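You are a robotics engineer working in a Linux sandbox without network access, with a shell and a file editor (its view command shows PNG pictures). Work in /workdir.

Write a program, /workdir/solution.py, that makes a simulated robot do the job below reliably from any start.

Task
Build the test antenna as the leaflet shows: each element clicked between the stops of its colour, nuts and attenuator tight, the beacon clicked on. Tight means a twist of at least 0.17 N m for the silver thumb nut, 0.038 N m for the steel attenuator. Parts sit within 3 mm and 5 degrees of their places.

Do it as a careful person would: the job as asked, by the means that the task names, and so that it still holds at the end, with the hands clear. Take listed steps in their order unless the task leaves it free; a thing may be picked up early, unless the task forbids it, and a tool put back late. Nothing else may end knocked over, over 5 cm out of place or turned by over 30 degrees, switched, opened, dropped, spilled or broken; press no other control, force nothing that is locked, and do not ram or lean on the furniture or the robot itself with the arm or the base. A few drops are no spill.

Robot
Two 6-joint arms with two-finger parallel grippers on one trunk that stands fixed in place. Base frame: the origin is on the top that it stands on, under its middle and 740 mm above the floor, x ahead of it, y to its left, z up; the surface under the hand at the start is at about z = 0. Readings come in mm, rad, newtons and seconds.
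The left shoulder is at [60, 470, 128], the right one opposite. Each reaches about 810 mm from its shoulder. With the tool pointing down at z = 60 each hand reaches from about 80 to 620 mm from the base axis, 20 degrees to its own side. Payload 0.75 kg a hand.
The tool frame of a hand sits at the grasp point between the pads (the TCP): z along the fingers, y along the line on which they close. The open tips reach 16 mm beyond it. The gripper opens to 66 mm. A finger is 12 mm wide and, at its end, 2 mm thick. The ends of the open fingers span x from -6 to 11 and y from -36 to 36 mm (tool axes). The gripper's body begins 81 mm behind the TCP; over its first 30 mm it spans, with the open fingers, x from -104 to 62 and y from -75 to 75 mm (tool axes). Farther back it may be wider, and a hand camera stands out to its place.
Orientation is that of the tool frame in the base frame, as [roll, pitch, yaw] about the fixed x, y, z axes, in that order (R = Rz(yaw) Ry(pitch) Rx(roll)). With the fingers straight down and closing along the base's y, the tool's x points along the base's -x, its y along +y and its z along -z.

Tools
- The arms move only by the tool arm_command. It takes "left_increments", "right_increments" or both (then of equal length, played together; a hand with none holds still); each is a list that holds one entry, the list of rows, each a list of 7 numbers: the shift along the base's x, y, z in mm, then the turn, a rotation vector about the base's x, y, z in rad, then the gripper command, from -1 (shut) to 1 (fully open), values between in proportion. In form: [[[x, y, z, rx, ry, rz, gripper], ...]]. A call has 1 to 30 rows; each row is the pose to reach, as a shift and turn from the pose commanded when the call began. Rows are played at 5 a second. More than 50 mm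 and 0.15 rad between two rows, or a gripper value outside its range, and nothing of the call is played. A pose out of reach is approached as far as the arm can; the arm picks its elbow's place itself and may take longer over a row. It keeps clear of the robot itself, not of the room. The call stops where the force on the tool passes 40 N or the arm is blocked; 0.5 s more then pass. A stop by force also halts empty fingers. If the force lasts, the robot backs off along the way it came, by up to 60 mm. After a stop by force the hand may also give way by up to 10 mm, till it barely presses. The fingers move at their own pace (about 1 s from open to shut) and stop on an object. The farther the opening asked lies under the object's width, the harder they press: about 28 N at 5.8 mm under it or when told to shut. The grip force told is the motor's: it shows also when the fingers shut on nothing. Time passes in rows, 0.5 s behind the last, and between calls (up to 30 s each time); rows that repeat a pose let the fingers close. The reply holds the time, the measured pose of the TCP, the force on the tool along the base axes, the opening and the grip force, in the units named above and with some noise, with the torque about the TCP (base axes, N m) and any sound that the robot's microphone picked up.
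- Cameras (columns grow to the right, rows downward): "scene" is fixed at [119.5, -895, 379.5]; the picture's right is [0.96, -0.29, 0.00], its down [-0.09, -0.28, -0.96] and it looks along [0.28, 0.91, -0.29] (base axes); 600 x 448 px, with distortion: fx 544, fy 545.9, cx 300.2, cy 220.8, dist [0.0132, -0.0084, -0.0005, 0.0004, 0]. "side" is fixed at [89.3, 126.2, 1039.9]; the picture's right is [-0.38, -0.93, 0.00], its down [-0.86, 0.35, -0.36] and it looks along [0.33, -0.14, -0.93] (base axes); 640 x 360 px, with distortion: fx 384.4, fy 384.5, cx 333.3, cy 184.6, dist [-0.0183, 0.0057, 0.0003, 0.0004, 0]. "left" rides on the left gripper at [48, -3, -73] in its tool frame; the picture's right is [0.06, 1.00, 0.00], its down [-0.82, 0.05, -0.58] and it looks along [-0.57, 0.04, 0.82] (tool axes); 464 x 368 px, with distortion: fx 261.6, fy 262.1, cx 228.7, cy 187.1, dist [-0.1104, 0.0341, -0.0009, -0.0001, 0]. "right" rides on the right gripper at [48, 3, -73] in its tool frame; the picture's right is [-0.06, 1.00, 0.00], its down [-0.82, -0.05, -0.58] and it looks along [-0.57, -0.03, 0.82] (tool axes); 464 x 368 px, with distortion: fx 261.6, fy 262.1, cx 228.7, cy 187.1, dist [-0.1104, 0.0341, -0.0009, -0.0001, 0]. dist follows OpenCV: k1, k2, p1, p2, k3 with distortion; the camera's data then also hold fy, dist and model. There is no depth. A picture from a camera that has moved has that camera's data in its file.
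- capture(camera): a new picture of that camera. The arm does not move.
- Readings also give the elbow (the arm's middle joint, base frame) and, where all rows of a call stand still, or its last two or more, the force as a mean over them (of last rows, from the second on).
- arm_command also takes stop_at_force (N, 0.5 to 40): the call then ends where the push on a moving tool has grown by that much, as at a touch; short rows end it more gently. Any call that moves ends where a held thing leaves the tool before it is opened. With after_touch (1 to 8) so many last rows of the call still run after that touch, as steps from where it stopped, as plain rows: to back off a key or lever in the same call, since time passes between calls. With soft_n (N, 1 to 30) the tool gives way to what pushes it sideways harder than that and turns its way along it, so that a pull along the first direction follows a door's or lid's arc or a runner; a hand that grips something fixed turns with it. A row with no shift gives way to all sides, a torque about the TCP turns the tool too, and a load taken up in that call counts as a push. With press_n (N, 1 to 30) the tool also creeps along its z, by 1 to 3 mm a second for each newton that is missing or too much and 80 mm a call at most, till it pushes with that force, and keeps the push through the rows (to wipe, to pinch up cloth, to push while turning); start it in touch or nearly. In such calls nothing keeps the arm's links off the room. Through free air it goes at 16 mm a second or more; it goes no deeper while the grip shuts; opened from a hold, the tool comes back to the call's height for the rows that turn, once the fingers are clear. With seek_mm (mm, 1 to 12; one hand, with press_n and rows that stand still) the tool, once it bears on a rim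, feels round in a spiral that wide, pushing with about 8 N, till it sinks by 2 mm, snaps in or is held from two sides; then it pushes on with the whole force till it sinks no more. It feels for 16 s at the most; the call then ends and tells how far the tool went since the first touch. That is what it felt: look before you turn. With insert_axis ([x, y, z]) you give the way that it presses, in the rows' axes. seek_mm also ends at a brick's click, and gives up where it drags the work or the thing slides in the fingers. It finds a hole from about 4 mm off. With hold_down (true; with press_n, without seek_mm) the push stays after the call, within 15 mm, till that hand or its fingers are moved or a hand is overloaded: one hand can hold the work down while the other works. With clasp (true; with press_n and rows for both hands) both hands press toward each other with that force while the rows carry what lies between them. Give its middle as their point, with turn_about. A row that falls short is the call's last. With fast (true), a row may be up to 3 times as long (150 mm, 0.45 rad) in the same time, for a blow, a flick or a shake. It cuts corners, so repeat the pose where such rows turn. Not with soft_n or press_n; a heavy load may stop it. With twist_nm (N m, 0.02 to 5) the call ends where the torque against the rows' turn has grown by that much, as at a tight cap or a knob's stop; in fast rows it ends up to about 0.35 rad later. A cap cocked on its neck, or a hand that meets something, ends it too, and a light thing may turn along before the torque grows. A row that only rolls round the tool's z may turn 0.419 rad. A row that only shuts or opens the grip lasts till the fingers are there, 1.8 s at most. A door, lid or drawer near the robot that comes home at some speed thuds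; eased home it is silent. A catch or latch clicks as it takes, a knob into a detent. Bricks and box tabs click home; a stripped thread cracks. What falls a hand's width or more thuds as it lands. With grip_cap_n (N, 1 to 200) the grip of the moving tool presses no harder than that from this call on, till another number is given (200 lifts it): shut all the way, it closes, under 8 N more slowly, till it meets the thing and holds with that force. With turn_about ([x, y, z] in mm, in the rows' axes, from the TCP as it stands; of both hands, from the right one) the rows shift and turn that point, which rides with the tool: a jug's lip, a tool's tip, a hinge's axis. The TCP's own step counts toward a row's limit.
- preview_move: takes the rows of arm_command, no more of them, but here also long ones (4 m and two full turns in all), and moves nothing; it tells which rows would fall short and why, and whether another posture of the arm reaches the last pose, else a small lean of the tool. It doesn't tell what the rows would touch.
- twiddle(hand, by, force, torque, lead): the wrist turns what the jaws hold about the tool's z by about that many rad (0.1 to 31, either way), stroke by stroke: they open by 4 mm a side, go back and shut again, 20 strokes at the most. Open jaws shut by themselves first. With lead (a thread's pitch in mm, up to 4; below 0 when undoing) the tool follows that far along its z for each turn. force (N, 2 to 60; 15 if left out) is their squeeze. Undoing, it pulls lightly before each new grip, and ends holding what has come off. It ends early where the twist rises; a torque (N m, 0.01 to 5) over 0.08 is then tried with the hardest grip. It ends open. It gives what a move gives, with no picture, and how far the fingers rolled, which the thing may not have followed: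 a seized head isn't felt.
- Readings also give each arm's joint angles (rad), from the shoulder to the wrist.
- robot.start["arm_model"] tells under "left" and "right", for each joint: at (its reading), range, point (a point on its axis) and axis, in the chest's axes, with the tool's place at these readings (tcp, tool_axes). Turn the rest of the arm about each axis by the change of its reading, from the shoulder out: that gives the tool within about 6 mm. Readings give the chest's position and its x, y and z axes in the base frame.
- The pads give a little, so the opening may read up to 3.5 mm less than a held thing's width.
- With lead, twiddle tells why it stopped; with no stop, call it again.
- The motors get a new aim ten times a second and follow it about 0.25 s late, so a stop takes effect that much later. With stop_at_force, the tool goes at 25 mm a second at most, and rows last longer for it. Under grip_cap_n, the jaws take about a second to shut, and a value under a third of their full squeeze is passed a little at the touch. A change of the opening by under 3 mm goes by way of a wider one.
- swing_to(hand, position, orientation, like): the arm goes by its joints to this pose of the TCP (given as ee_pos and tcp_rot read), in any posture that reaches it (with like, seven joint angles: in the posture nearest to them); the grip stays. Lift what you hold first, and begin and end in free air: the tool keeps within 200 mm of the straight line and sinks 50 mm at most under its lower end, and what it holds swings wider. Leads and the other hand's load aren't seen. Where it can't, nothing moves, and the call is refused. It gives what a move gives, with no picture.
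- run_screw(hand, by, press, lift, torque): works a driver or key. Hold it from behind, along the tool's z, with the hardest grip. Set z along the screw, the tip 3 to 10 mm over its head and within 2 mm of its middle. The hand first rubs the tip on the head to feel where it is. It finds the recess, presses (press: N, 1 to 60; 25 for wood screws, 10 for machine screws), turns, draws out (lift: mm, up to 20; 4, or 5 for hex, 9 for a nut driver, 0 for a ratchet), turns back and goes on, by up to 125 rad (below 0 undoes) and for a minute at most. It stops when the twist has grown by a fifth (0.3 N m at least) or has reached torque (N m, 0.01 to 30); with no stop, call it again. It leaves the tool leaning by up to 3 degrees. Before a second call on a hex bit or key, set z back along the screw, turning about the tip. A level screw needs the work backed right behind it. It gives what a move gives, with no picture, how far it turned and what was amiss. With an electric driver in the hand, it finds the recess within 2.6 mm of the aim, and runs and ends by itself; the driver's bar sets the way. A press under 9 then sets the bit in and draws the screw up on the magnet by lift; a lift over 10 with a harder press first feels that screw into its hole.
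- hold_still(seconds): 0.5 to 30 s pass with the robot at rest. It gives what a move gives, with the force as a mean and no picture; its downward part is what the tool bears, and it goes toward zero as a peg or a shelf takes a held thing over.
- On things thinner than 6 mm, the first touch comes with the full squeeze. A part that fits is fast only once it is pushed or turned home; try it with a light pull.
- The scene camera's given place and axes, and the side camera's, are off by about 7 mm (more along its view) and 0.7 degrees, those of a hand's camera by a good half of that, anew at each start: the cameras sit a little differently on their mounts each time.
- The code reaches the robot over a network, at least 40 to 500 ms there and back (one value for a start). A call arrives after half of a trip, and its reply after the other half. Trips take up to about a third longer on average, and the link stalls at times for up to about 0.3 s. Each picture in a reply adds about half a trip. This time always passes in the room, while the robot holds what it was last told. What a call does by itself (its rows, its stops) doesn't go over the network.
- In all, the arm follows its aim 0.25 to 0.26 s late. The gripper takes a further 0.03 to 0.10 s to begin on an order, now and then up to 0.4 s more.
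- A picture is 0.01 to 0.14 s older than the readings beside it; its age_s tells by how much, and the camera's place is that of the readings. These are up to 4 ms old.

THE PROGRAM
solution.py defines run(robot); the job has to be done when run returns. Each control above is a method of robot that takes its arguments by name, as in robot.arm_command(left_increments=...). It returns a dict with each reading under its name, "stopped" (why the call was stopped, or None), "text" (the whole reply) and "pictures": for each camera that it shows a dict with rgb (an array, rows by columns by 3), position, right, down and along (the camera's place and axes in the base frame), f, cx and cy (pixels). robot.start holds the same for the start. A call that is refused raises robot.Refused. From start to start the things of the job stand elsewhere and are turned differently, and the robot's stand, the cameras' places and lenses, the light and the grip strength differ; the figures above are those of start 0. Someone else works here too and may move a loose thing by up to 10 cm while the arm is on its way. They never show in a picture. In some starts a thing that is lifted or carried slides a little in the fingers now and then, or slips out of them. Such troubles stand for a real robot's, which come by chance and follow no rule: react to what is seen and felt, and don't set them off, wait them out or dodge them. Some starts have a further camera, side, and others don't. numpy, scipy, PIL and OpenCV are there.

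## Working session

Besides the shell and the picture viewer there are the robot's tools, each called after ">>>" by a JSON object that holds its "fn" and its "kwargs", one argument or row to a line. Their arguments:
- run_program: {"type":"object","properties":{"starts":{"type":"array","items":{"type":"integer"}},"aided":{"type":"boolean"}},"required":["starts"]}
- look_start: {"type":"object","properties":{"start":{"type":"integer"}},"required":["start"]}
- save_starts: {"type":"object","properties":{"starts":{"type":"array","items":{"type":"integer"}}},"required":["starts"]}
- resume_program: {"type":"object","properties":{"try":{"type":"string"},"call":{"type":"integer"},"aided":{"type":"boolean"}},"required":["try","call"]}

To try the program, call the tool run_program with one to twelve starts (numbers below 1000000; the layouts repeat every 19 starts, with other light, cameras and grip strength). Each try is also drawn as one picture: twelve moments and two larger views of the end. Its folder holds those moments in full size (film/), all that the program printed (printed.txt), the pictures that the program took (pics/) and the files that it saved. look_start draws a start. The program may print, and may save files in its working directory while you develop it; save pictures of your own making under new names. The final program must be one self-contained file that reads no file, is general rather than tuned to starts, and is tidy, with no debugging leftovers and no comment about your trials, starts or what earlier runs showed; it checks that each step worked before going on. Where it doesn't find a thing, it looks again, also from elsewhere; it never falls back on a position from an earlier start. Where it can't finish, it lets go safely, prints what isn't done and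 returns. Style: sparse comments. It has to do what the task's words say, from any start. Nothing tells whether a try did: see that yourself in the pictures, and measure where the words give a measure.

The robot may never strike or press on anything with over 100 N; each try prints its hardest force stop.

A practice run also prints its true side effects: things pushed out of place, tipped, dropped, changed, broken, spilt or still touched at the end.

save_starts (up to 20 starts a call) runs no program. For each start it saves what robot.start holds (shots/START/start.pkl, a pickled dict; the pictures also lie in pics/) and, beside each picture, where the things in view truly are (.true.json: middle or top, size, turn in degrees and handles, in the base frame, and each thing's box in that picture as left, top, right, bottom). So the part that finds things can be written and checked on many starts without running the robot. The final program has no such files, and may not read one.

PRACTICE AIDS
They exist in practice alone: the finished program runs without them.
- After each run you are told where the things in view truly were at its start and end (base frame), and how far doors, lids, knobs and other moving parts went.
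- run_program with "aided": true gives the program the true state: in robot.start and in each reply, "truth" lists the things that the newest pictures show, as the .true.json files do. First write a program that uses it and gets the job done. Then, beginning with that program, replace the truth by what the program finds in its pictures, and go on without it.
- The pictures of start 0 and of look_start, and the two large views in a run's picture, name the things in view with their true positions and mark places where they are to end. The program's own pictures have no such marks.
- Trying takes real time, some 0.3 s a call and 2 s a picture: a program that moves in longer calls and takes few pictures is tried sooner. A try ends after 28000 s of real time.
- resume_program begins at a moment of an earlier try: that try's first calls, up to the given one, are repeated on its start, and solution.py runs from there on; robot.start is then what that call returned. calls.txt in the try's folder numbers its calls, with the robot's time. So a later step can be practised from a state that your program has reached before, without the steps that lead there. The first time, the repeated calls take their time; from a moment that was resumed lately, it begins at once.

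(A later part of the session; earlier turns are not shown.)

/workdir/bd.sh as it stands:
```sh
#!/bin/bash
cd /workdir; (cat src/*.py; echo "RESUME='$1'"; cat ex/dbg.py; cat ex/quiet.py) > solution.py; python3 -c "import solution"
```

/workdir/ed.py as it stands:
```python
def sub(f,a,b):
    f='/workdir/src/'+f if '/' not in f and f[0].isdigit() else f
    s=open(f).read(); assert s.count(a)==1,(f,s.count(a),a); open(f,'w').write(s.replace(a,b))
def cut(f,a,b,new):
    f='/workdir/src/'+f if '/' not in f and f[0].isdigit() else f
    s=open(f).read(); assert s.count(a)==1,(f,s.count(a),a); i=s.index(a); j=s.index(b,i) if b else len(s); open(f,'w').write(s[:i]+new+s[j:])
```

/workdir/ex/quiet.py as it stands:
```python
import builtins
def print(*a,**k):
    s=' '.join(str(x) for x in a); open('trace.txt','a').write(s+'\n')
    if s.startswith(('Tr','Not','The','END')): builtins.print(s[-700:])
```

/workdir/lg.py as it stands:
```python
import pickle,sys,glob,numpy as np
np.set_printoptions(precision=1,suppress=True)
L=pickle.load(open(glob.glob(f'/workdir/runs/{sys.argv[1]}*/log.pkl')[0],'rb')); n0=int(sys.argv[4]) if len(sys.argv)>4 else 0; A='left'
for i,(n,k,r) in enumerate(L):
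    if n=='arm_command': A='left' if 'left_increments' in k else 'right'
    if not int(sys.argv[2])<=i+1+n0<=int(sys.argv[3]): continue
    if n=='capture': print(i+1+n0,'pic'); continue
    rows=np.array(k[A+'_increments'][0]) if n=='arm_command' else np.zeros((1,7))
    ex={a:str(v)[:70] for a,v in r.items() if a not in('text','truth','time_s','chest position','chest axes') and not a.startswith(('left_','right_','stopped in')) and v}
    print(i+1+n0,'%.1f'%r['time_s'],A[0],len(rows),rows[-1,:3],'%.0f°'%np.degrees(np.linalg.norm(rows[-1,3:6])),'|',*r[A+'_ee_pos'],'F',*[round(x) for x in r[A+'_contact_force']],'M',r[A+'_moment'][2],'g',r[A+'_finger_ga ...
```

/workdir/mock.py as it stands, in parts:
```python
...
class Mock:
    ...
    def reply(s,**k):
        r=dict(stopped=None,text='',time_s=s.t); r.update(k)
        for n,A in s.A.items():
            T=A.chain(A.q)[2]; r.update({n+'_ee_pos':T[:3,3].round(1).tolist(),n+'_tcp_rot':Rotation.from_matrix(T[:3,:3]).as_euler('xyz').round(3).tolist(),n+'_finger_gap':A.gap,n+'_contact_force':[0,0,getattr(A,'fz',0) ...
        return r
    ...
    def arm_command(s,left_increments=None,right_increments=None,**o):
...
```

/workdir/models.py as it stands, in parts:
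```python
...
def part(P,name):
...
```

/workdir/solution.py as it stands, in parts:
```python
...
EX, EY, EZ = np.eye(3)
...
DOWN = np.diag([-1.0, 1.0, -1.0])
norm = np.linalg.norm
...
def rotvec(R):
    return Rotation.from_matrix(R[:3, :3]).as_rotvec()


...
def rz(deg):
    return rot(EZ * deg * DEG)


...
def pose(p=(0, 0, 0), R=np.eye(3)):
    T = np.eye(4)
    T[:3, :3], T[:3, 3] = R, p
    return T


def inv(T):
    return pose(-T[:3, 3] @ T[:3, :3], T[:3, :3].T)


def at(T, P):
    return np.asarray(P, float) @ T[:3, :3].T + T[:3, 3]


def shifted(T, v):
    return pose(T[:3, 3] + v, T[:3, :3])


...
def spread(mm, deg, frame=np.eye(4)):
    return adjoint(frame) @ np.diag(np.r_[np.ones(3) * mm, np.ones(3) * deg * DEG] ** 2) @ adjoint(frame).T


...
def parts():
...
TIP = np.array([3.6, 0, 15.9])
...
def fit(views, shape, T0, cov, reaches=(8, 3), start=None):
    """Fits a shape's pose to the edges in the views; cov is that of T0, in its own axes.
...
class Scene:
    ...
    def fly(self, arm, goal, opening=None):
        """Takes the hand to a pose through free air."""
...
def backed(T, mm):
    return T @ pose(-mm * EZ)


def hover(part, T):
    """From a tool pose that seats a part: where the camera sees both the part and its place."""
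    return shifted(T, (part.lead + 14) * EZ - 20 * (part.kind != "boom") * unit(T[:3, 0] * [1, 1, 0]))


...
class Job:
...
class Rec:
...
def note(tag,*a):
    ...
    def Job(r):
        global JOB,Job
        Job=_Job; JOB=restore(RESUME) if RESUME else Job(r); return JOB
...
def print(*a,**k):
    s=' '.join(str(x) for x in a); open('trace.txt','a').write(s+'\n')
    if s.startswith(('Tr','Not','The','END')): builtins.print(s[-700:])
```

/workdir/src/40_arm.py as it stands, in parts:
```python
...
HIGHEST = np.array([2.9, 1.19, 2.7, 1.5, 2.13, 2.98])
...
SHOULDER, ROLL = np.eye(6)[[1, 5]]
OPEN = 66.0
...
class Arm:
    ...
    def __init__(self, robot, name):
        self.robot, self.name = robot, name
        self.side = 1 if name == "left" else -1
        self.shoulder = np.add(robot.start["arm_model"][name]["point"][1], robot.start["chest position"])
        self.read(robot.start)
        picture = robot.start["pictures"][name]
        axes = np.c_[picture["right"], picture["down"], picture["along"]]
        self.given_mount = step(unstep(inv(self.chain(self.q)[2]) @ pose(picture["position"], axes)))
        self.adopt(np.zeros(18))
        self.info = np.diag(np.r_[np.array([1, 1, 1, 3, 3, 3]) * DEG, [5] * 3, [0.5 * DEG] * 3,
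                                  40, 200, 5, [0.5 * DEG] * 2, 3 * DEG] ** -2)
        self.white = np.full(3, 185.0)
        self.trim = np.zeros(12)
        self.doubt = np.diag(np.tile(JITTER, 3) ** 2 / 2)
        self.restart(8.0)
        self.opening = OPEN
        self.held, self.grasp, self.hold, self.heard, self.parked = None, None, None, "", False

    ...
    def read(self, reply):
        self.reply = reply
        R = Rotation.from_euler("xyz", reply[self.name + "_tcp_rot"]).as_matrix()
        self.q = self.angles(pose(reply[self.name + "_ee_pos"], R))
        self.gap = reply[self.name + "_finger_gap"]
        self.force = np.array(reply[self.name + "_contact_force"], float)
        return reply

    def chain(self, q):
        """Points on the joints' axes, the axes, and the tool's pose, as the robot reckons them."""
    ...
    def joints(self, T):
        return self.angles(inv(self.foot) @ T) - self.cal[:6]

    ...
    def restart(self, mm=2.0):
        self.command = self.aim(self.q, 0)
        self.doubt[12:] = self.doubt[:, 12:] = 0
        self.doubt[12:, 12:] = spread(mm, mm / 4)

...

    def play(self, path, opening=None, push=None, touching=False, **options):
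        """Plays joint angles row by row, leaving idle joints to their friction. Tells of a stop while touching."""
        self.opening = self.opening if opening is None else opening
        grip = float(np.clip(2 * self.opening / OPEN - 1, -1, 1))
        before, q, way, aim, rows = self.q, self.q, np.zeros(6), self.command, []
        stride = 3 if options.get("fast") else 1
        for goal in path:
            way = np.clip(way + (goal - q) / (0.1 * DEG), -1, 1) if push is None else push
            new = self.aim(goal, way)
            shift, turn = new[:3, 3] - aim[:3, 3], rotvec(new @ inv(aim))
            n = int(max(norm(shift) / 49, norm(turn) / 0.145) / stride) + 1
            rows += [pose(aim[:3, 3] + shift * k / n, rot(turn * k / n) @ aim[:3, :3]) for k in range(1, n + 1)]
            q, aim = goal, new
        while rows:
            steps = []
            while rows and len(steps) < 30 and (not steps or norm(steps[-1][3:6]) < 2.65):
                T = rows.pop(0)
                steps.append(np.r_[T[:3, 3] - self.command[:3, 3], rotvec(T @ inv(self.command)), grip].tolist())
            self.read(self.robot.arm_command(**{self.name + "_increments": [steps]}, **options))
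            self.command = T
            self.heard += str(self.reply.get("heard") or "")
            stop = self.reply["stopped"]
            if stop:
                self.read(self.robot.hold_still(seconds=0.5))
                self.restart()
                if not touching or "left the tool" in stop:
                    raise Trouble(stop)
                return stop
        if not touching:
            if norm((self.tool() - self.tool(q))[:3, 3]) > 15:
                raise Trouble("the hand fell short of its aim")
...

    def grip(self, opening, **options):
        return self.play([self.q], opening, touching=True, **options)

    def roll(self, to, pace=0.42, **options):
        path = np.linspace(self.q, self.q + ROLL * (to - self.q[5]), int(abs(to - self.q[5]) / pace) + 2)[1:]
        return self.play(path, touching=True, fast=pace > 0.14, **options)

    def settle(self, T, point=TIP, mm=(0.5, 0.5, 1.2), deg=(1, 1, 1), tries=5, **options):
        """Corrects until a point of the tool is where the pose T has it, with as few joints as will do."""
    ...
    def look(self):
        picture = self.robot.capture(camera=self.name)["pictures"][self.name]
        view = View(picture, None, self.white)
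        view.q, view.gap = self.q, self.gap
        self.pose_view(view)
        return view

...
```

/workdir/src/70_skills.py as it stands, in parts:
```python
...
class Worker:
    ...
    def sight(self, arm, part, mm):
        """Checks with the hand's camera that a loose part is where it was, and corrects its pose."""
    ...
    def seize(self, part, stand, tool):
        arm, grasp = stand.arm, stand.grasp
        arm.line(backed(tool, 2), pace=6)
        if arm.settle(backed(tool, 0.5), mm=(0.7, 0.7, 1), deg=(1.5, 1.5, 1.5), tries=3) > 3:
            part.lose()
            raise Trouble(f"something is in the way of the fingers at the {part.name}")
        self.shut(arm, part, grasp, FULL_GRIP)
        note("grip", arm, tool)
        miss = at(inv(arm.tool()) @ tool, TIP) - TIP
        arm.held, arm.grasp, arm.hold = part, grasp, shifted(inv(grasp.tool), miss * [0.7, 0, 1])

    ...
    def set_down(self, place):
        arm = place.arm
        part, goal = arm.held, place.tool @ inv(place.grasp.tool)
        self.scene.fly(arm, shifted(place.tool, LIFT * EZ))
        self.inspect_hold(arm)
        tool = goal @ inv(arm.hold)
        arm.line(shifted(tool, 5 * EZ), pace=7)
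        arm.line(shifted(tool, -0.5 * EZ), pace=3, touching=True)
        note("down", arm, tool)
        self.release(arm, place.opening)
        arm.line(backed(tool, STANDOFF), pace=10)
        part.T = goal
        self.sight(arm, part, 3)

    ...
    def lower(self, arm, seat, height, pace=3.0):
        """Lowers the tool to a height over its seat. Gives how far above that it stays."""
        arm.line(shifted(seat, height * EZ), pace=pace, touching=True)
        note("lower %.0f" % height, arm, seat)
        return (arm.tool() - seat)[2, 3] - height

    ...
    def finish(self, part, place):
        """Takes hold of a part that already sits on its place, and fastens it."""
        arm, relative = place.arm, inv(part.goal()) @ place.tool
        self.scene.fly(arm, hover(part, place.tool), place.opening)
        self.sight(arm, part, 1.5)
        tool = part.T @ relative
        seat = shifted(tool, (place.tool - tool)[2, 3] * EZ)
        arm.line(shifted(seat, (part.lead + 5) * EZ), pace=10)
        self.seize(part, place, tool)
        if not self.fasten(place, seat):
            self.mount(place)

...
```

```bash
cd /workdir && sed -i "s/and not a.startswith(('left_','right_','stopped in')) and v/and not a.startswith(('left_','right_','stopped in')) and 'allow a turn' not in a and v/" lg.py; python3 lg.py 027_start226 574 581; python3 lg.py 027_start214 449 455; python3 lg.py 027_start214 629 637;  python3 lg.py 027_start214 244 255
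```

```text
574 971.8 r 1 [  4.4  -0.6 -19.4] 0° | 187.6 77.6 53.6 F 0 3 3 M 0.01 g 32.2 0.0 
575 pic
576 973.4 r 3 [  0.1   0.8 -13.7] 1° | 189.0 77.8 40.1 F 1 3 4 M 0.0 g 32.2 0.1 
577 974.2 r 1 [ 0.1  0.3 -1.6] 0° | 189.0 77.3 38.2 F -1 0 3 M 0.0 g 32.2 0.0 
578 975.1 r 1 [0.2 0.8 0. ] 0° | 189.0 77.6 36.8 F 0 0 2 M 0.03 g 32.2 0.0 
579 976.0 r 1 [1.1 3.6 4.7] 1° | 189.9 80.3 38.9 F -3 -12 0 M -0.02 g 32.2 0.0 
580 977.9 r 6 [-0.   0.2 54.5] 2° | 190.0 78.2 68.8 F -1 -2 -5 M -0.02 g 32.2 0.1 
581 980.9 r 8 [-56.2 -29.6  76.2] 46° | 137.5 54.8 152.0 F 1 9 -1 M 0.0 g 66.0 0.1 
449 825.8 r 1 [ 3.9 -3.9  2.3] 3° | 495.8 -122.2 51.9 F 14 12 0 M -0.02 g 32.1 0.0 
450 pic
451 827.7 r 3 [  0.7  -3.4 -29.3] 2° | 497.2 -124.5 39.0 F 6 6 2 M -0.01 g 32.1 0.1 
452 828.7 r 1 [ 0.5 -0.5 -6.8] 0° | 497.5 -125.1 38.2 F -7 -5 1 M -0.05 g 32.1 0.1 
453 829.7 r 1 [ 0.5  0.4 -1.7] 0° | 497.5 -125.2 35.1 F -11 -10 0 M 0.0 g 32.1 0.0 
454 830.8 r 1 [0.7 0.7 1.3] 0° | 500.4 -124.1 37.0 F -13 -10 -1 M 0.03 g 32.1 0.1 
455 832.7 r 6 [-3.4  7.  29.7] 0° | 499.5 -118.7 66.2 F -12 -11 -2 M 0.06 g 32.1 0.1 
629 1133.6 l 1 [0. 0. 0.] 0° | 363.7 89.5 147.5 F -1 1 -1 M 0.0 g 23.3 0.0 
630 1135.2 l 4 [ 0.1  0.3 -0.2] 73° | 363.4 88.8 144.7 F 5 -7 3 M -0.04 g 23.3 0.1 
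631 1136.2 l 1 [ 0.8 -1.1  2.5] 0° | 363.3 88.8 145.1 F -4 6 -5 M -0.01 g 23.3 0.1 
632 1137.2 l 1 [ 0.8 -1.   1.7] 0° | 364.0 88.2 148.6 F -6 6 -4 M 0.04 g 23.3 0.1 
633 1138.1 l 1 [-3.3  2.2 -5.4] 1° | 363.3 88.2 146.2 F 5 -6 2 M -0.05 g 23.3 0.1 
634 1139.6 l 1 [ 1.9 -1.6  0.1] 0° | 363.6 87.7 146.1 F -1 1 0 M -0.01 g 13.2 7.5 
635 1143.0 l 7 [ 0.4 -0.7  0.4] 161° | 364.6 87.9 146.0 F 3 -4 7 M 0.03 g 13.1 8.1 ['heardpop']
636 1145.7 l 7 [-0.1  0.1 -0.4] 160° | 364.3 87.8 144.8 F 1 0 0 M 0.03 g 13.2 6.3 
637 1147.2 l 1 [ 0.7  0.1 -1.3] 0° | 365.3 86.6 144.4 F 3 -6 2 M -0.02 g 23.3 0.0 
244 470.3 l 7 [ 0.2 -0.7  0.5] 161° | 361.9 157.2 116.3 F 1 -6 0 M -0.03 g 22.3 3.1 ['stoppedstopped in row 3 (left hand): the torque grew by the amount asked; the']
245 471.6 l 1 [0. 0. 0.] 0° | 362.0 157.1 116.3 F 3 -5 2 M -0.03 g 22.1 5.7 
246 472.8 l 1 [0. 0. 0.] 0° | 362.2 160.3 116.1 F -4 3 -1 M -0.02 g 34.9 0.0 
247 474.4 l 4 [0.3 3.1 0. ] 88° | 363.9 162.3 113.6 F 5 -5 2 M -0.01 g 34.9 0.1 
248 475.4 l 1 [4.1 1.1 2.4] 1° | 366.2 163.8 113.6 F 3 -5 0 M 0.0 g 34.9 0.0 
249 476.5 l 1 [-0.2 -0.3  2.3] 0° | 366.3 163.9 113.8 F 1 -3 -3 M 0.0 g 34.9 0.0 
250 477.5 l 1 [ 1.  -1.1  2.2] 0° | 365.9 164.4 115.0 F -2 2 -4 M 0.01 g 34.9 0.1 
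251 478.5 l 1 [-0.8 -1.9  0.9] 1° | 365.8 163.2 116.2 F -2 3 -4 M 0.02 g 34.9 0.1 
252 479.5 l 1 [-1.2  1.3 -6.7] 1° | 365.3 162.2 116.4 F 0 -2 4 M 0.03 g 23.9 33.0 
253 481.5 l 23 [-0.5 -1.   0.2] 65° | 365.5 161.9 116.4 F 3 -3 3 M -0.19 g 23.9 32.7 ['stoppedstopped in row 4 (left hand): the torque grew by the amount asked; the']
254 482.8 l 1 [0. 0. 0.] 0° | 365.5 161.9 116.4 F 4 -3 3 M -0.07 g 23.9 33.3 
255 484.0 l 1 [0. 0. 0.] 0° | 364.9 161.7 116.4 F -1 1 -1 M 0.01 g 35.1 0.0 
```

```bash
cd /workdir && python3 - <<'E'
from ed import *
cut('40_arm.py','        self.opening = self.opening if','        stride = 3','''        self.opening = self.opening if opening is None else opening
        before, q, way, aim, rows = self.q, self.q, np.zeros(6), self.command, []
''')
sub('40_arm.py','''        for goal in path:
''','''        for goal in path:
            goal = np.clip(goal, self.lowest - 0.08, HIGHEST + 0.04)
''')
cut('40_arm.py','                steps.append(np.r_[T[:3, 3]','            if stop:','''                steps.append(self.row(T))
            stop = self.send(steps, T, **options)
''')
sub('40_arm.py','''    def play(self''','''    def row(self, T):
        grip = np.clip(2 * self.opening / OPEN - 1, -1, 1)
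        return np.r_[T[:3, 3] - self.command[:3, 3], rotvec(T @ inv(self.command)), grip].tolist()

    def send(self, rows, last, **options):
        self.read(self.robot.arm_command(**{self.name + "_increments": [rows]}, **options))
        self.command = last
        self.heard += str(self.reply.get("heard") or "")
        return self.reply["stopped"]

    def play(self''')
sub('40_arm.py','''> 15:
''','''> 15:
                self.restart(8.0)
''')
cut('40_arm.py','    def grip(','    def roll','''    def grip(self, opening, **options):
        """Takes the strain off the joints, then moves the fingers."""
        slack = self.aim(self.q, 0)
        first, self.opening = self.row(slack), opening
        if self.send([first, self.row(slack), self.row(slack)], slack, **options):
            self.restart()

''')
sub('70_skills.py','''        if arm.settle(backed(tool, 0.5), mm=(0.7, 0.7, 1), deg=(1.5, 1.5, 1.5), tries=3) > 3:
''','''        arm.settle(backed(tool, 0.7), mm=(0.8, 0.8, 1.3), deg=(1.5, 1.5, 1.5))
        if norm(at(arm.tool(), TIP) - at(tool, TIP)) > 4.5:
''')
cut('70_skills.py','        arm, relative = place.arm, inv(part.goal())','        seat = shifted','''        arm = place.arm
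        self.scene.fly(arm, hover(part, place.tool), place.opening)
        self.sight(arm, part, 1.5)
        tool = shifted(place.tool, (part.T - part.goal())[:3, 3])
''')
E
cat > ex/x1.py <<'E'
def _run(R):
    J=Job(R); S=J.scene; W=J.worker; A=S.arms[0]; R.n=629; A.read(R.start); A.restart(); A.command=A.chain(A.q)[2]; A.opening=23.6; A.parked=False
    P=S.parts[-2]; D=P.bearer; axis=P.goal()[:3,3]+[-.2,-.2,1]; P.T=None
    def tr():
        v=S.look(A); t=[(x['name'][:5],x['centre'],x['yaw'],x['tilt']) for x in R.log[-1][2]['truth'] if 'atten' in x['name'] or 'dipole' in x['name']]
        T,_,sc=fit([v],P.shape,pose(axis+2*EZ),spread(np.array([.4,.4,3]),1),(8,4,3)); print('   att',T[:3,3]-axis,'%.2f'%sc,t)
    def go(q5,off,z=2.5,yaw=None):
        A.heard=''
        if yaw is not None: q5=A.joints(pose(axis+28*EZ,rz(yaw)@DOWN))[5]
        A.roll(q5); q=A.joints(pose(axis+(25.9+z)*EZ,DOWN)); T=A.tool(q+ROLL*(q5-q[5])); n=R.n
        A.settle(T@pose(off*EY),12*EZ,mm=(.6,.6,2),deg=(1,1,5),tries=6); return T
    tr()
    for cap in (2,3):
        T=go(2.8,0); A.grip(0,grip_cap_n=cap); note('shut%d %.1f'%(cap,A.reply['left_grasp_force']),A,T); A.roll(-2.8); note('turned %.1f'%A.reply['left_grasp_force'],A,T); A.grip(23.6); tr()
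    for yaw in (90,0):
        for cap in (2,3,4,5,6,8,10,14):
            T=go(0,2.5,1,yaw); note('off',A,T); A.grip(0,grip_cap_n=cap); A.grip(0); note('yaw%d cap%d %.1f'%(yaw,cap,A.reply['left_grasp_force']),A,T); h=A.heard; A.grip(23.6)
            if 'pop' in h: break
        tr(); T=go(0,0,1,yaw); A.grip(0,grip_cap_n=14)
        for z in (-1.5,-3,-4.5,-6):
            W.lower(A,T,z)
            if 'snap' in A.heard: break
        A.grip(23.6); tr()
E
./bd.sh /workdir/runs/027_start214/ck608.pkl; cat ex/x1.py >> solution.py
```

```text
(no output)
```

>>> {"fn": "resume_program", "kwargs": {
  "try": "027_start214",
  "call": 629,
  "aided": true
}}

```text
start 214: the program ran to its end; ended at 1353 s after 159 calls; force stops 0; side effects: none; picture: runs/028_start214/film.png
truly, at the start (base frame, mm): aluminium boom middle [273.0, -10.0, 24.0], turned -90.0 degrees; black post middle [626.0, 288.0, 23.0], turned -82.0 degrees; cream bush middle [472.0, 168.0, 14.0], turned -106.0 degrees; black post middle [466.0, -300.0, 31.0], turned 178.0 degrees; cream bush middle [150.0, -213.0, 6.0], turned 148.0 degrees; silver thumb nut middle [312.0, 144.0, 15.0], turned -1.0 degrees; silver thumb nut middle [305.0, -256.0, 15.0], turned 76.0 degrees; black reflector middle [177.0, -287.0, 16.0], turned -173.0 degrees; white dipole middle [499.0, 260.0, 20.0], turned -13.0 degrees; brown director middle [389.0, -351.0, 24.0], turned 36.0 degrees; red director middle [190.0, 338.0, 16.0], turned -171.0 degrees; orange director middle [496.0, -124.0, 16.0], turned -168.0 degrees; yellow director middle [185.0, 208.0, 16.0], turned -39.0 degrees; green director middle [166.0, -154.0, 16.0], turned 165.0 degrees; blue director middle [240.0,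 293.0, 24.0], turned -106.0 degrees; purple director middle [182.0, 126.0, 16.0], turned 167.0 degrees
truly, at the end (base frame, mm): aluminium boom middle [365.0, -9.0, 89.0], turned -90.0 degrees; black post middle [366.0, 166.0, 45.0], turned 8.0 degrees; cream bush middle [366.0, 166.0, 74.0], turned -169.0 degrees; black post middle [366.0, -185.0, 45.0], turned 55.0 degrees; cream bush middle [365.0, -186.0, 74.0], turned -138.0 degrees; silver thumb nut middle [365.0, 166.0, 102.0], turned 71.0 degrees; silver thumb nut middle [366.0, -186.0, 102.0], turned 180.0 degrees; black reflector middle [365.0, 129.0, 102.0], turned -91.0 degrees; white dipole middle [497.0, 60.0, 14.0], turned -57.0 degrees; brown director middle [365.0, 55.0, 102.0], turned 91.0 degrees; red director middle [365.0, 21.0, 102.0], turned 92.0 degrees; orange director middle [365.0, -13.0, 102.0], turned -89.0 degrees; yellow director middle [365.0, -47.0, 102.0], turned -89.0 degrees; green director middle [365.0, -81.0, 102.0], turned -90.0 degrees; blue director middle [365.0, -115.0, 102.0], turned 89.0 degrees; purple director middle [365.0, -149.0, 102.0], turned 88.0 degrees
END real 194 calls 788 t1352 cpu 2
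```

```bash
cd /workdir; grep -v ' off ' runs/028*/trace.txt | cut -c1-150
```

```text
   att [-0.8  0.7  4.1] 0.82 [('white', [365.0, 93.0, 105.0], 90.0, 0)]
   HEARD 638 pop
  638 shut2 3.6 -0.5,0.3,2.8 F -4,4,-4 M0.04 q2.81 g 13.5 pop
  640 turned 2.9 0.2,-2.4,10.1 F 5,-8,6 M0.02 q-2.79 g 14.1 pop
   HEARD 641 thud
   att [0.  0.1 0.8] 0.09 [('white', [497.0, 60.0, 14.0], -57.0, 87)]
  649 shut3 25.8 -0.2,0.4,-1.0 F 3,-3,0 M0.01 q2.80 g 0.2 
  651 turned 25.9 0.6,-1.9,4.6 F 3,-2,1 M-0.01 q-2.80 g 0.2 
   att [-0.1 -0.1  2.1] 0.08 [('white', [497.0, 60.0, 14.0], -57.0, 87)]
  660 yaw90 cap2 6.3 -3.3,0.3,2.4 F -2,3,-3 M0.02 q2.42 g 0.3 
  668 yaw90 cap3 6.7 -2.7,0.3,1.3 F 2,-2,-2 M0.00 q2.42 g 0.0 
  672 yaw90 cap4 14.4 -3.5,-1.0,3.0 F 1,-2,-1 M0.01 q2.42 g 0.0 
  682 yaw90 cap5 23.1 -3.9,0.9,-1.9 F -0,1,-2 M0.01 q2.42 g 0.0 
  688 yaw90 cap6 25.3 -3.2,1.0,0.5 F -1,0,-2 M-0.02 q2.42 g 0.0 
  693 yaw90 cap8 0.1 -1.4,0.9,2.6 F -2,2,-2 M-0.01 q2.42 g 0.2 
  700 yaw90 cap10 1.8 -2.5,0.1,1.7 F 0,-0,-2 M0.01 q2.42 g 0.1 
  707 yaw90 cap14 0.1 -1.0,1.0,-0.3 F 0,0,-2 M0.01 q2.42 g 0.4 
   att [0.  0.3 0.6] 0.14 [('white', [497.0, 60.0, 14.0], -57.0, 87)]
  714 lower -2 -0.1,-0.9,1.1 F -7,9,-3 M-0.03 q2.42 g 0.2 
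  715 lower -3 -0.2,-0.7,-1.3 F 1,-2,4 M-0.02 q2.42 g 0.2 
  716 lower -4 -0.1,-0.6,-2.5 F 1,-1,3 M-0.05 q2.42 g 0.2 
  717 lower -6 1.3,-0.2,-5.1 F 0,1,2 M-0.01 q2.42 g 0.2 
   att [-0.6  0.1  1.5] 0.18 [('white', [497.0, 60.0, 14.0], -57.0, 87)]
  726 yaw0 cap2 14.0 -3.1,3.7,3.8 F -6,6,-4 M-0.01 q0.84 g 0.0 
  736 yaw0 cap3 6.2 -2.9,3.4,0.5 F -4,6,-4 M-0.01 q0.85 g 0.1 
  742 yaw0 cap4 0.0 -0.5,2.0,0.5 F -3,5,-3 M0.06 q0.85 g 0.7 
  751 yaw0 cap5 10.4 0.1,2.1,1.9 F -3,4,-2 M-0.01 q0.86 g 0.1 
  757 yaw0 cap6 0.1 0.2,2.6,1.0 F -2,1,-1 M-0.03 q0.85 g 0.2 
  762 yaw0 cap8 12.9 0.2,2.0,1.9 F 1,-0,-1 M0.01 q0.85 g 0.0 
  770 yaw0 cap10 0.0 0.2,2.5,2.0 F -1,2,-2 M-0.03 q0.85 g 0.0 
  776 yaw0 cap14 0.1 -0.5,3.3,-0.7 F 1,-2,-1 M-0.01 q0.85 g 0.3 
   att [0.4 0.4 7.1] 0.13 [('white', [497.0, 60.0, 14.0], -57.0, 87)]
  783 lower -2 -0.4,-0.1,-2.7 F 2,-2,4 M0.01 q0.85 g 0.6 
  784 lower -3 -0.4,0.3,-4.4 F 2,-3,-3 M0.00 q0.85 g 0.6 
  785 lower -4 -0.4,0.4,-4.0 F 3,-3,-2 M-0.00 q0.85 g 0.6 
  786 lower -6 0.1,-0.1,-4.0 F 8,-10,4 M-0.00 q0.85 g 0.6 
   att [ 0.3 -0.4  6. ] 0.13 [('white', [497.0, 60.0, 14.0], -57.0, 87)]
END real 194 calls 788 t1352 cpu 2
```

```bash
cd /workdir && ls && wc -l src/*.py && cat src/40_arm.py
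```

```text
P.json
armfit.py
armfit2.py
ba.py
band.py
bd.sh
bx.sh
cal0.py
cams0.pkl
cams1.pkl
dev.py
dev0.py
ed.py
ex
exbase.py
fing.py
fit0.py
idn.py
idn2.py
kin0.py
lg.py
mock.py
models.py
mont.py
ortho0.py
pics
plot.py
runs
shots
showlog.py
sl.py
solution.py
src
start0
t1.py
t10.py
t2.py
t3.py
t4.py
t5.py
t6.py
t7.py
t8.py
t9.py
tab.py
tab2.py
v
   98 src/10_geom.py
  118 src/20_shape.py
  105 src/25_kit.py
  141 src/30_view.py
  321 src/40_arm.py
  245 src/45_find.py
   70 src/47_parts.py
  187 src/50_scene.py
  127 src/60_plan.py
  234 src/70_skills.py
  152 src/80_job.py
    8 src/90_run.py
 1806 total
# ---------------------------------------------------------------- an arm

UPPER, FORE, HAND = np.array([59.5, 0, 300.0]), 300.0, 199.9
LOWEST = np.array([-2.9, -1.2, 0.42, -1.5, 0.35, -2.98])
HIGHEST = np.array([2.9, 1.19, 2.7, 1.5, 2.13, 2.98])
JITTER = np.array([0.06, 0.14, 0.22, 0.09, 0.13, 0.09]) * DEG
SHOULDER, ROLL = np.eye(6)[[1, 5]]
OPEN = 66.0


class Trouble(Exception):
    pass


class Arm:
    """Kinematics, calibrated from the hand's pictures, and moves that allow for the joints' friction.

    cal holds the offsets of the joints, of the camera on its mount, and of the arm's foot on the bench."""

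    def __init__(self, robot, name):
        self.robot, self.name = robot, name
        self.side = 1 if name == "left" else -1
        self.shoulder = np.add(robot.start["arm_model"][name]["point"][1], robot.start["chest position"])
        self.read(robot.start)
        picture = robot.start["pictures"][name]
        axes = np.c_[picture["right"], picture["down"], picture["along"]]
        self.given_mount = step(unstep(inv(self.chain(self.q)[2]) @ pose(picture["position"], axes)))
        self.adopt(np.zeros(18))
        self.info = np.diag(np.r_[np.array([1, 1, 1, 3, 3, 3]) * DEG, [5] * 3, [0.5 * DEG] * 3,
                                  40, 200, 5, [0.5 * DEG] * 2, 3 * DEG] ** -2)
        self.white = np.full(3, 185.0)
        self.trim = np.zeros(12)
        self.doubt = np.diag(np.tile(JITTER, 3) ** 2 / 2)
        self.restart(8.0)
        self.opening = OPEN
        self.held, self.grasp, self.hold, self.heard, self.parked = None, None, None, "", False

    def adopt(self, cal):
        self.cal = cal
        self.mount = self.given_mount @ step(cal[6:12])
        self.foot = pose(self.shoulder) @ step(cal[12:]) @ pose(-self.shoulder)
        behind = (SIDE_WALL - 70 - at(self.foot, self.shoulder)[1]) / UPPER[2]
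        self.lowest = np.where(SHOULDER, np.clip(-behind, -0.7, -0.18), LOWEST)

    def read(self, reply):
        self.reply = reply
        R = Rotation.from_euler("xyz", reply[self.name + "_tcp_rot"]).as_matrix()
        self.q = self.angles(pose(reply[self.name + "_ee_pos"], R))
        self.gap = reply[self.name + "_finger_gap"]
        self.force = np.array(reply[self.name + "_contact_force"], float)
        return reply

    def chain(self, q):
        """Points on the joints' axes, the axes, and the tool's pose, as the robot reckons them."""
        s, q = -self.side, q / DEG
        R1 = rz(s * q[0]) @ ry(q[1])
        R2 = R1 @ ry(q[2])
        R4 = R2 @ rz(s * q[3]) @ ry(q[4])
        elbow = self.shoulder + R1 @ UPPER
        wrist = elbow + FORE * R2[:, 2]
        return (np.array([self.shoulder, self.shoulder, elbow, wrist, wrist, wrist]),
                np.array([s * EZ, R1[:, 1], R1[:, 1], s * R2[:, 2], R4[:, 1], s * R4[:, 2]]),
                pose(wrist + HAND * R4[:, 2], R4 @ rz(s * q[5])))

    def angles(self, T):
        s, upper, bend = -self.side, norm(UPPER), np.arctan2(UPPER[0], UPPER[2])
        w = T[:3, 3] - HAND * T[:3, 2] - self.shoulder
        waist = np.arctan2(w[1], w[0])
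        e = np.arccos(np.clip((w @ w - upper ** 2 - FORE ** 2) / (2 * upper * FORE), -1, 1))
        lean = np.arctan2(np.hypot(w[0], w[1]), w[2]) - np.arctan2(FORE * np.sin(e), upper + FORE * np.cos(e))
        M = (rot(waist * EZ) @ rot((lean + e) * EY)).T @ T[:3, :3]
        return np.array([s * waist, lean - bend, e + bend, s * np.arctan2(M[1, 2], M[0, 2]),
                         np.arccos(np.clip(M[2, 2], -1, 1)), s * np.arctan2(M[2, 1], -M[2, 0])])

    def tool(self, q=None):
        return self.foot @ self.chain((self.q if q is None else q) + self.cal[:6])[2]

    def joints(self, T):
        return self.angles(inv(self.foot) @ T) - self.cal[:6]

    def reaches(self, T):
        q = self.joints(T)
        return bool(np.all((self.lowest < q) & (q < HIGHEST)))

    def jacobian(self, point, q=None):
        origins, axes, _ = self.chain((self.q if q is None else q) + self.cal[:6])
        axes = axes @ self.foot[:3, :3].T
        return np.r_[np.cross(axes, point - at(self.foot, origins)).T, axes.T]

    # ---- moves

    def lag(self, q):
        """The middle and half width of the band within which a command leaves each joint at rest."""
        origins, axes, T = self.chain(q)
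        load = np.zeros(6)
        for kg, middle, n in ((0.8, 0.3 * origins[1] + 0.7 * origins[2], 2),
                              (0.85, 0.4 * origins[2] + 0.6 * origins[3], 3), (0.9, at(T, [-12, 0, -125]), 5)):
            load[:n] -= 9.81e-3 * kg * np.cross(axes[:n], middle - origins[:n])[:, 2]
        band = DEG * ([0.16, 0.53, 0.03, 0.15, 0.23, 0.25] + abs(load) * [0, 0.08, 0.13, 0.25, 0.4, 0])
        return self.trim[:6] - 0.15 * DEG * load, np.clip(band + self.trim[6:], 0.5 * band, 2 * band)

    def aim(self, q, push):
        middle, band = self.lag(q)
        return self.chain(q + middle + band * push)[2]

    def restart(self, mm=2.0):
        self.command = self.aim(self.q, 0)
        self.doubt[12:] = self.doubt[:, 12:] = 0
        self.doubt[12:, 12:] = spread(mm, mm / 4)

    def learn(self, before, push):
        """A Kalman update of the bands and of the commanded pose, from where the joints came to rest."""
        moved = self.q - before
        far = min(abs(moved[:5]).max(), 0.5)
        way = np.sign(push) * (abs(push) > 0.75) * (abs(moved) > 0.1 * DEG)
        middle, band = self.lag(self.q)
        rest = self.q + middle + way * band
        T = self.chain(rest)[2]
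        back = np.linalg.pinv(self.jacobian(self.tool(rest)[:3, 3], rest))
        miss = back @ np.r_[self.command[:3, 3] - T[:3, 3], rotvec(self.command @ inv(T))]
        self.doubt += np.diag(np.r_[(0.02 + 2 * far) * JITTER ** 2, 0.1 * far * JITTER ** 2, np.zeros(6)])
        H, i = np.c_[np.eye(6), np.diag(way), back], way != 0
        noise = (back @ spread(0.6, 0.1) @ back.T + np.diag(0.3 * JITTER ** 2)) * (1 + 20 * far)
        gain = self.doubt @ H[i].T @ np.linalg.inv((H @ self.doubt @ H.T + noise)[i][:, i])
        x = gain @ miss[i]
        self.doubt -= gain @ H[i] @ self.doubt
        self.trim += x[:12]
        self.command = pose(self.command[:3, 3] - x[12:15], rot(-x[15:]) @ self.command[:3, :3])

    def row(self, T):
        grip = np.clip(2 * self.opening / OPEN - 1, -1, 1)
        return np.r_[T[:3, 3] - self.command[:3, 3], rotvec(T @ inv(self.command)), grip].tolist()

    def send(self, rows, last, **options):
        self.read(self.robot.arm_command(**{self.name + "_increments": [rows]}, **options))
        self.command = last
        self.heard += str(self.reply.get("heard") or "")
        return self.reply["stopped"]

    def play(self, path, opening=None, push=None, touching=False, **options):
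        """Plays joint angles row by row, leaving idle joints to their friction. Tells of a stop while touching."""
        self.opening = self.opening if opening is None else opening
        before, q, way, aim, rows = self.q, self.q, np.zeros(6), self.command, []
        stride = 3 if options.get("fast") else 1
        for goal in path:
            goal = np.clip(goal, self.lowest - 0.08, HIGHEST + 0.04)
            way = np.clip(way + (goal - q) / (0.1 * DEG), -1, 1) if push is None else push
            new = self.aim(goal, way)
            shift, turn = new[:3, 3] - aim[:3, 3], rotvec(new @ inv(aim))
            n = int(max(norm(shift) / 49, norm(turn) / 0.145) / stride) + 1
            rows += [pose(aim[:3, 3] + shift * k / n, rot(turn * k / n) @ aim[:3, :3]) for k in range(1, n + 1)]
            q, aim = goal, new
        while rows:
            steps = []
            while rows and len(steps) < 30 and (not steps or norm(steps[-1][3:6]) < 2.65):
                T = rows.pop(0)
                steps.append(self.row(T))
            stop = self.send(steps, T, **options)
            if stop:
                self.read(self.robot.hold_still(seconds=0.5))
                self.restart()
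                if not touching or "left the tool" in stop:
                    raise Trouble(stop)
                return stop
        if not touching:
            if norm((self.tool() - self.tool(q))[:3, 3]) > 15:
                self.restart(8.0)
                raise Trouble("the hand fell short of its aim")
            self.learn(before, way)
        return None

    def between(self, a, b, pace=35.0):
        """Joint angles from a to b, at most pace mm apart."""
        T = [self.tool(a + (b - a) * t) for t in np.linspace(0, 1, 4)]
        n = 3 * max(max(norm(v[:3, 3] - u[:3, 3]) / pace, norm(rotvec(v @ inv(u))) / 0.125) for u, v in zip(T, T[1:]))
        return list(np.linspace(a, b, int(n) + 2)[1:])

    def straight(self, A, B, pace=20.0):
        shift, turn = B[:3, 3] - A[:3, 3], rotvec(B @ inv(A))
        n = int(max(norm(shift) / pace, norm(turn) / 0.125)) + 1
        return [self.joints(pose(A[:3, 3] + shift * k / n, rot(turn * k / n) @ A[:3, :3])) for k in range(1, n + 1)]

    def line(self, T, pace=20.0, **options):
        return self.play(self.straight(self.tool(), T, pace), **options)

    def grip(self, opening, **options):
        """Takes the strain off the joints, then moves the fingers."""
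        slack = self.aim(self.q, 0)
        first, self.opening = self.row(slack), opening
        if self.send([first, self.row(slack), self.row(slack)], slack, **options):
            self.restart()

    def roll(self, to, pace=0.42, **options):
        path = np.linspace(self.q, self.q + ROLL * (to - self.q[5]), int(abs(to - self.q[5]) / pace) + 2)[1:]
        return self.play(path, touching=True, fast=pace > 0.14, **options)

    def settle(self, T, point=TIP, mm=(0.5, 0.5, 1.2), deg=(1, 1, 1), tries=5, **options):
        """Corrects until a point of the tool is where the pose T has it, with as few joints as will do."""
        tolerance = np.r_[mm, np.array(deg) * DEG]
        for attempt in range(tries + 1):
            now = self.tool()
            error = np.r_[at(T, point) - at(now, point), rotvec(T @ inv(now))] / tolerance
            if abs(error).max() < 1 or attempt == tries:
                return abs(error).max()
            J = self.jacobian(at(now, point)) / tolerance[:, None]
            middle, band = self.lag(self.q)
            was, choices = (self.angles(self.command) - self.q - middle) / band, []
            for free in list(itertools.product((1, 0), repeat=6))[:-1]:
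                dq = np.linalg.lstsq(J * free, error, rcond=None)[0] * free
                push = np.where(dq == 0, was, np.sign(dq) * np.clip(np.sign(dq) * was, 0.8, 2))
                stir = abs(dq + (push - was) * band) @ [500, 500, 400, 215, 215, 60]
                choices.append((stir + 0.1 * sum(free) + 8 * np.sum((J @ dq - error) ** 4), *dq, *push))
            dq, push = np.reshape(min(choices)[1:], (2, 6))
            self.play([self.q + dq], push=push, **options)

    # ---- pictures

    def look(self):
        picture = self.robot.capture(camera=self.name)["pictures"][self.name]
        view = View(picture, None, self.white)
        view.q, view.gap = self.q, self.gap
        self.pose_view(view)
        return view

    def pose_view(self, view, margin=3):
        view.tool = self.tool(view.q)
        view.T = view.tool @ self.mount
        view.free[3:-3, 3:-3] = 1
        for s, solid in itertools.product((-1, 1), JAW_SLICES):
            uv = view.pixel(at(view.tool, (solid + [0, view.gap / 2, 0]) * [1, s, 1]))
            outline = cv2.convexHull(uv.round().astype(np.int32))
            cv2.fillConvexPoly(view.free, outline, 0)
            cv2.polylines(view.free, [outline], True, 0, 2 * margin)

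    def camera_jacobian(self, view):
        ahead = np.kron(np.eye(2), view.T[:3, :3].T)
        foot = adjoint(inv(view.T) @ self.foot @ pose(self.shoulder))
        return np.c_[ahead @ self.jacobian(view.T[:3, 3], view.q), np.eye(6), foot]

    def calibrate(self, views, reaches, fingers=False):
        """Refines cal so that the bench, and the fingers if asked, fit the edges in the views."""
        start = self.cal
        for reach in reaches:
            terms = []
            for view in views:
                J = self.camera_jacobian(view)
                terms.append((view.match(BENCH, np.eye(4), reach), -adjoint(view.T), J))
                if fingers:
                    view.free[3:-3, 3:-3] = 1
                    for s, shape in FINGERS.items():
                        T = pose([0, s * view.gap / 2, 0])
                        m = view.match(shape, view.tool @ T, 2 * reach - 3)
                        m["weight"] *= m["rim"] & (shape.points[m["index"], 2] > -28)
                        terms.append((m, -adjoint(inv(T) @ self.mount), np.eye(6, 18, 6)))
            x = np.zeros(18)
            for sigma in np.geomspace(reach / 2, max(0.6, reach / 8), 5):
                info, pull = self.info.copy(), self.info @ (start - self.cal - x)
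                for m, A, J in terms:
                    G = m["J"] @ A
                    r, w = assign(m, G @ (J @ x), sigma)
                    H = G.T * w @ G / sigma ** 2
                    damped = J.T @ np.linalg.inv(np.eye(6) + H @ spread(0.25, 0.06))
                    info += damped @ H @ J
                    pull += damped @ (G.T @ (w * r)) / sigma ** 2
                x += np.linalg.solve(info, pull)
            self.adopt(self.cal + x)
            for view in views:
                self.pose_view(view, max(3, int(reach)))
        self.info = info

    def locate(self, views):
        """Finds the bench with no first guess: lays what is green in the views over its plan, then calibrates."""
        plan = np.zeros((300, 400), "f4")
        for solid, material in zip(BENCH.solids, BENCH.material):
            corners = cv2.convexHull((solid[:, 1::-1] / 4 + [200, 50]).round().astype(np.int32))
            cv2.fillConvexPoly(plan, corners, float(MATERIALS[material] in ("board", "mat")))
        rays, green, raw = [], [], []
        for view in views:
            self.pose_view(view, 25)
            v, u = np.nonzero(view.free[::9, ::9])
            raw.append(cv2.blur(view.raw, (5, 5))[9 * v, 9 * u] + 5.0)
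            green.append(np.log(raw[-1]) @ [-1, 2, -1])
            rays.append(view.rays(9 * np.c_[u, v]) @ view.T[:3, :3])
        raw, green = np.concatenate(raw), np.concatenate(green)
        green = np.clip((green - np.median(green[abs(green - 0.04) < 0.12]) - 0.06) / 0.12, 0, 1)
        scale = np.diag(self.info) ** -0.5

        def floor(z):
            self.adopt(z * scale)
            points = []
            for view, d in zip(views, rays):
                C = self.tool(view.q) @ self.mount
                d = d @ C[:3, :3].T
                points.append(C[:3, 3] + d * ((6 - C[2, 3]) / np.minimum(d[:, 2], -0.05))[:, None])
            return np.concatenate(points)

        def misfit(z, soft):
            return sample(soft, floor(z)[:, 1::-1] / 4 + [200, 50]) - green

        def descend(z, blurs):
            for blur in blurs:
                soft = cv2.GaussianBlur(plan, (0, 0), blur / 4)
                for _ in range(3):
                    J = np.stack([(misfit(z + e, soft) - misfit(z - e, soft)) / (2 * e.max())
                                  for e in np.diag(np.minimum(0.3, 3 / scale))], 1)
                    z = z - np.linalg.solve(J.T @ J + np.eye(18), J.T @ misfit(z, soft) + z)
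            return np.sum(misfit(z, soft) ** 2) + z @ z, tuple(z)

        rough = min(descend(np.eye(18)[13] * y / scale, (25,)) for y in (-150, -50, 50, 150))[1]
        P = floor(np.array(descend(np.array(rough), (14, 7))[1]))
        board = (green > 0.9) & (abs(P[:, 0] - 355) < 115) & (abs(P[:, 1]) < 365)
        if board.sum() < 100:
            raise Trouble("the bench is not in sight")
        raw = raw[board] - 5
        self.white = np.median(raw / raw[:, 1:2], axis=0) * np.median(raw[:, 1]) / [0.545, 0.65, 0.591]
        for view in views:
            view.balance(self.white)
            self.pose_view(view, 20)
        self.calibrate(views, (20, 12, 8, 5, 3), fingers=True)
```

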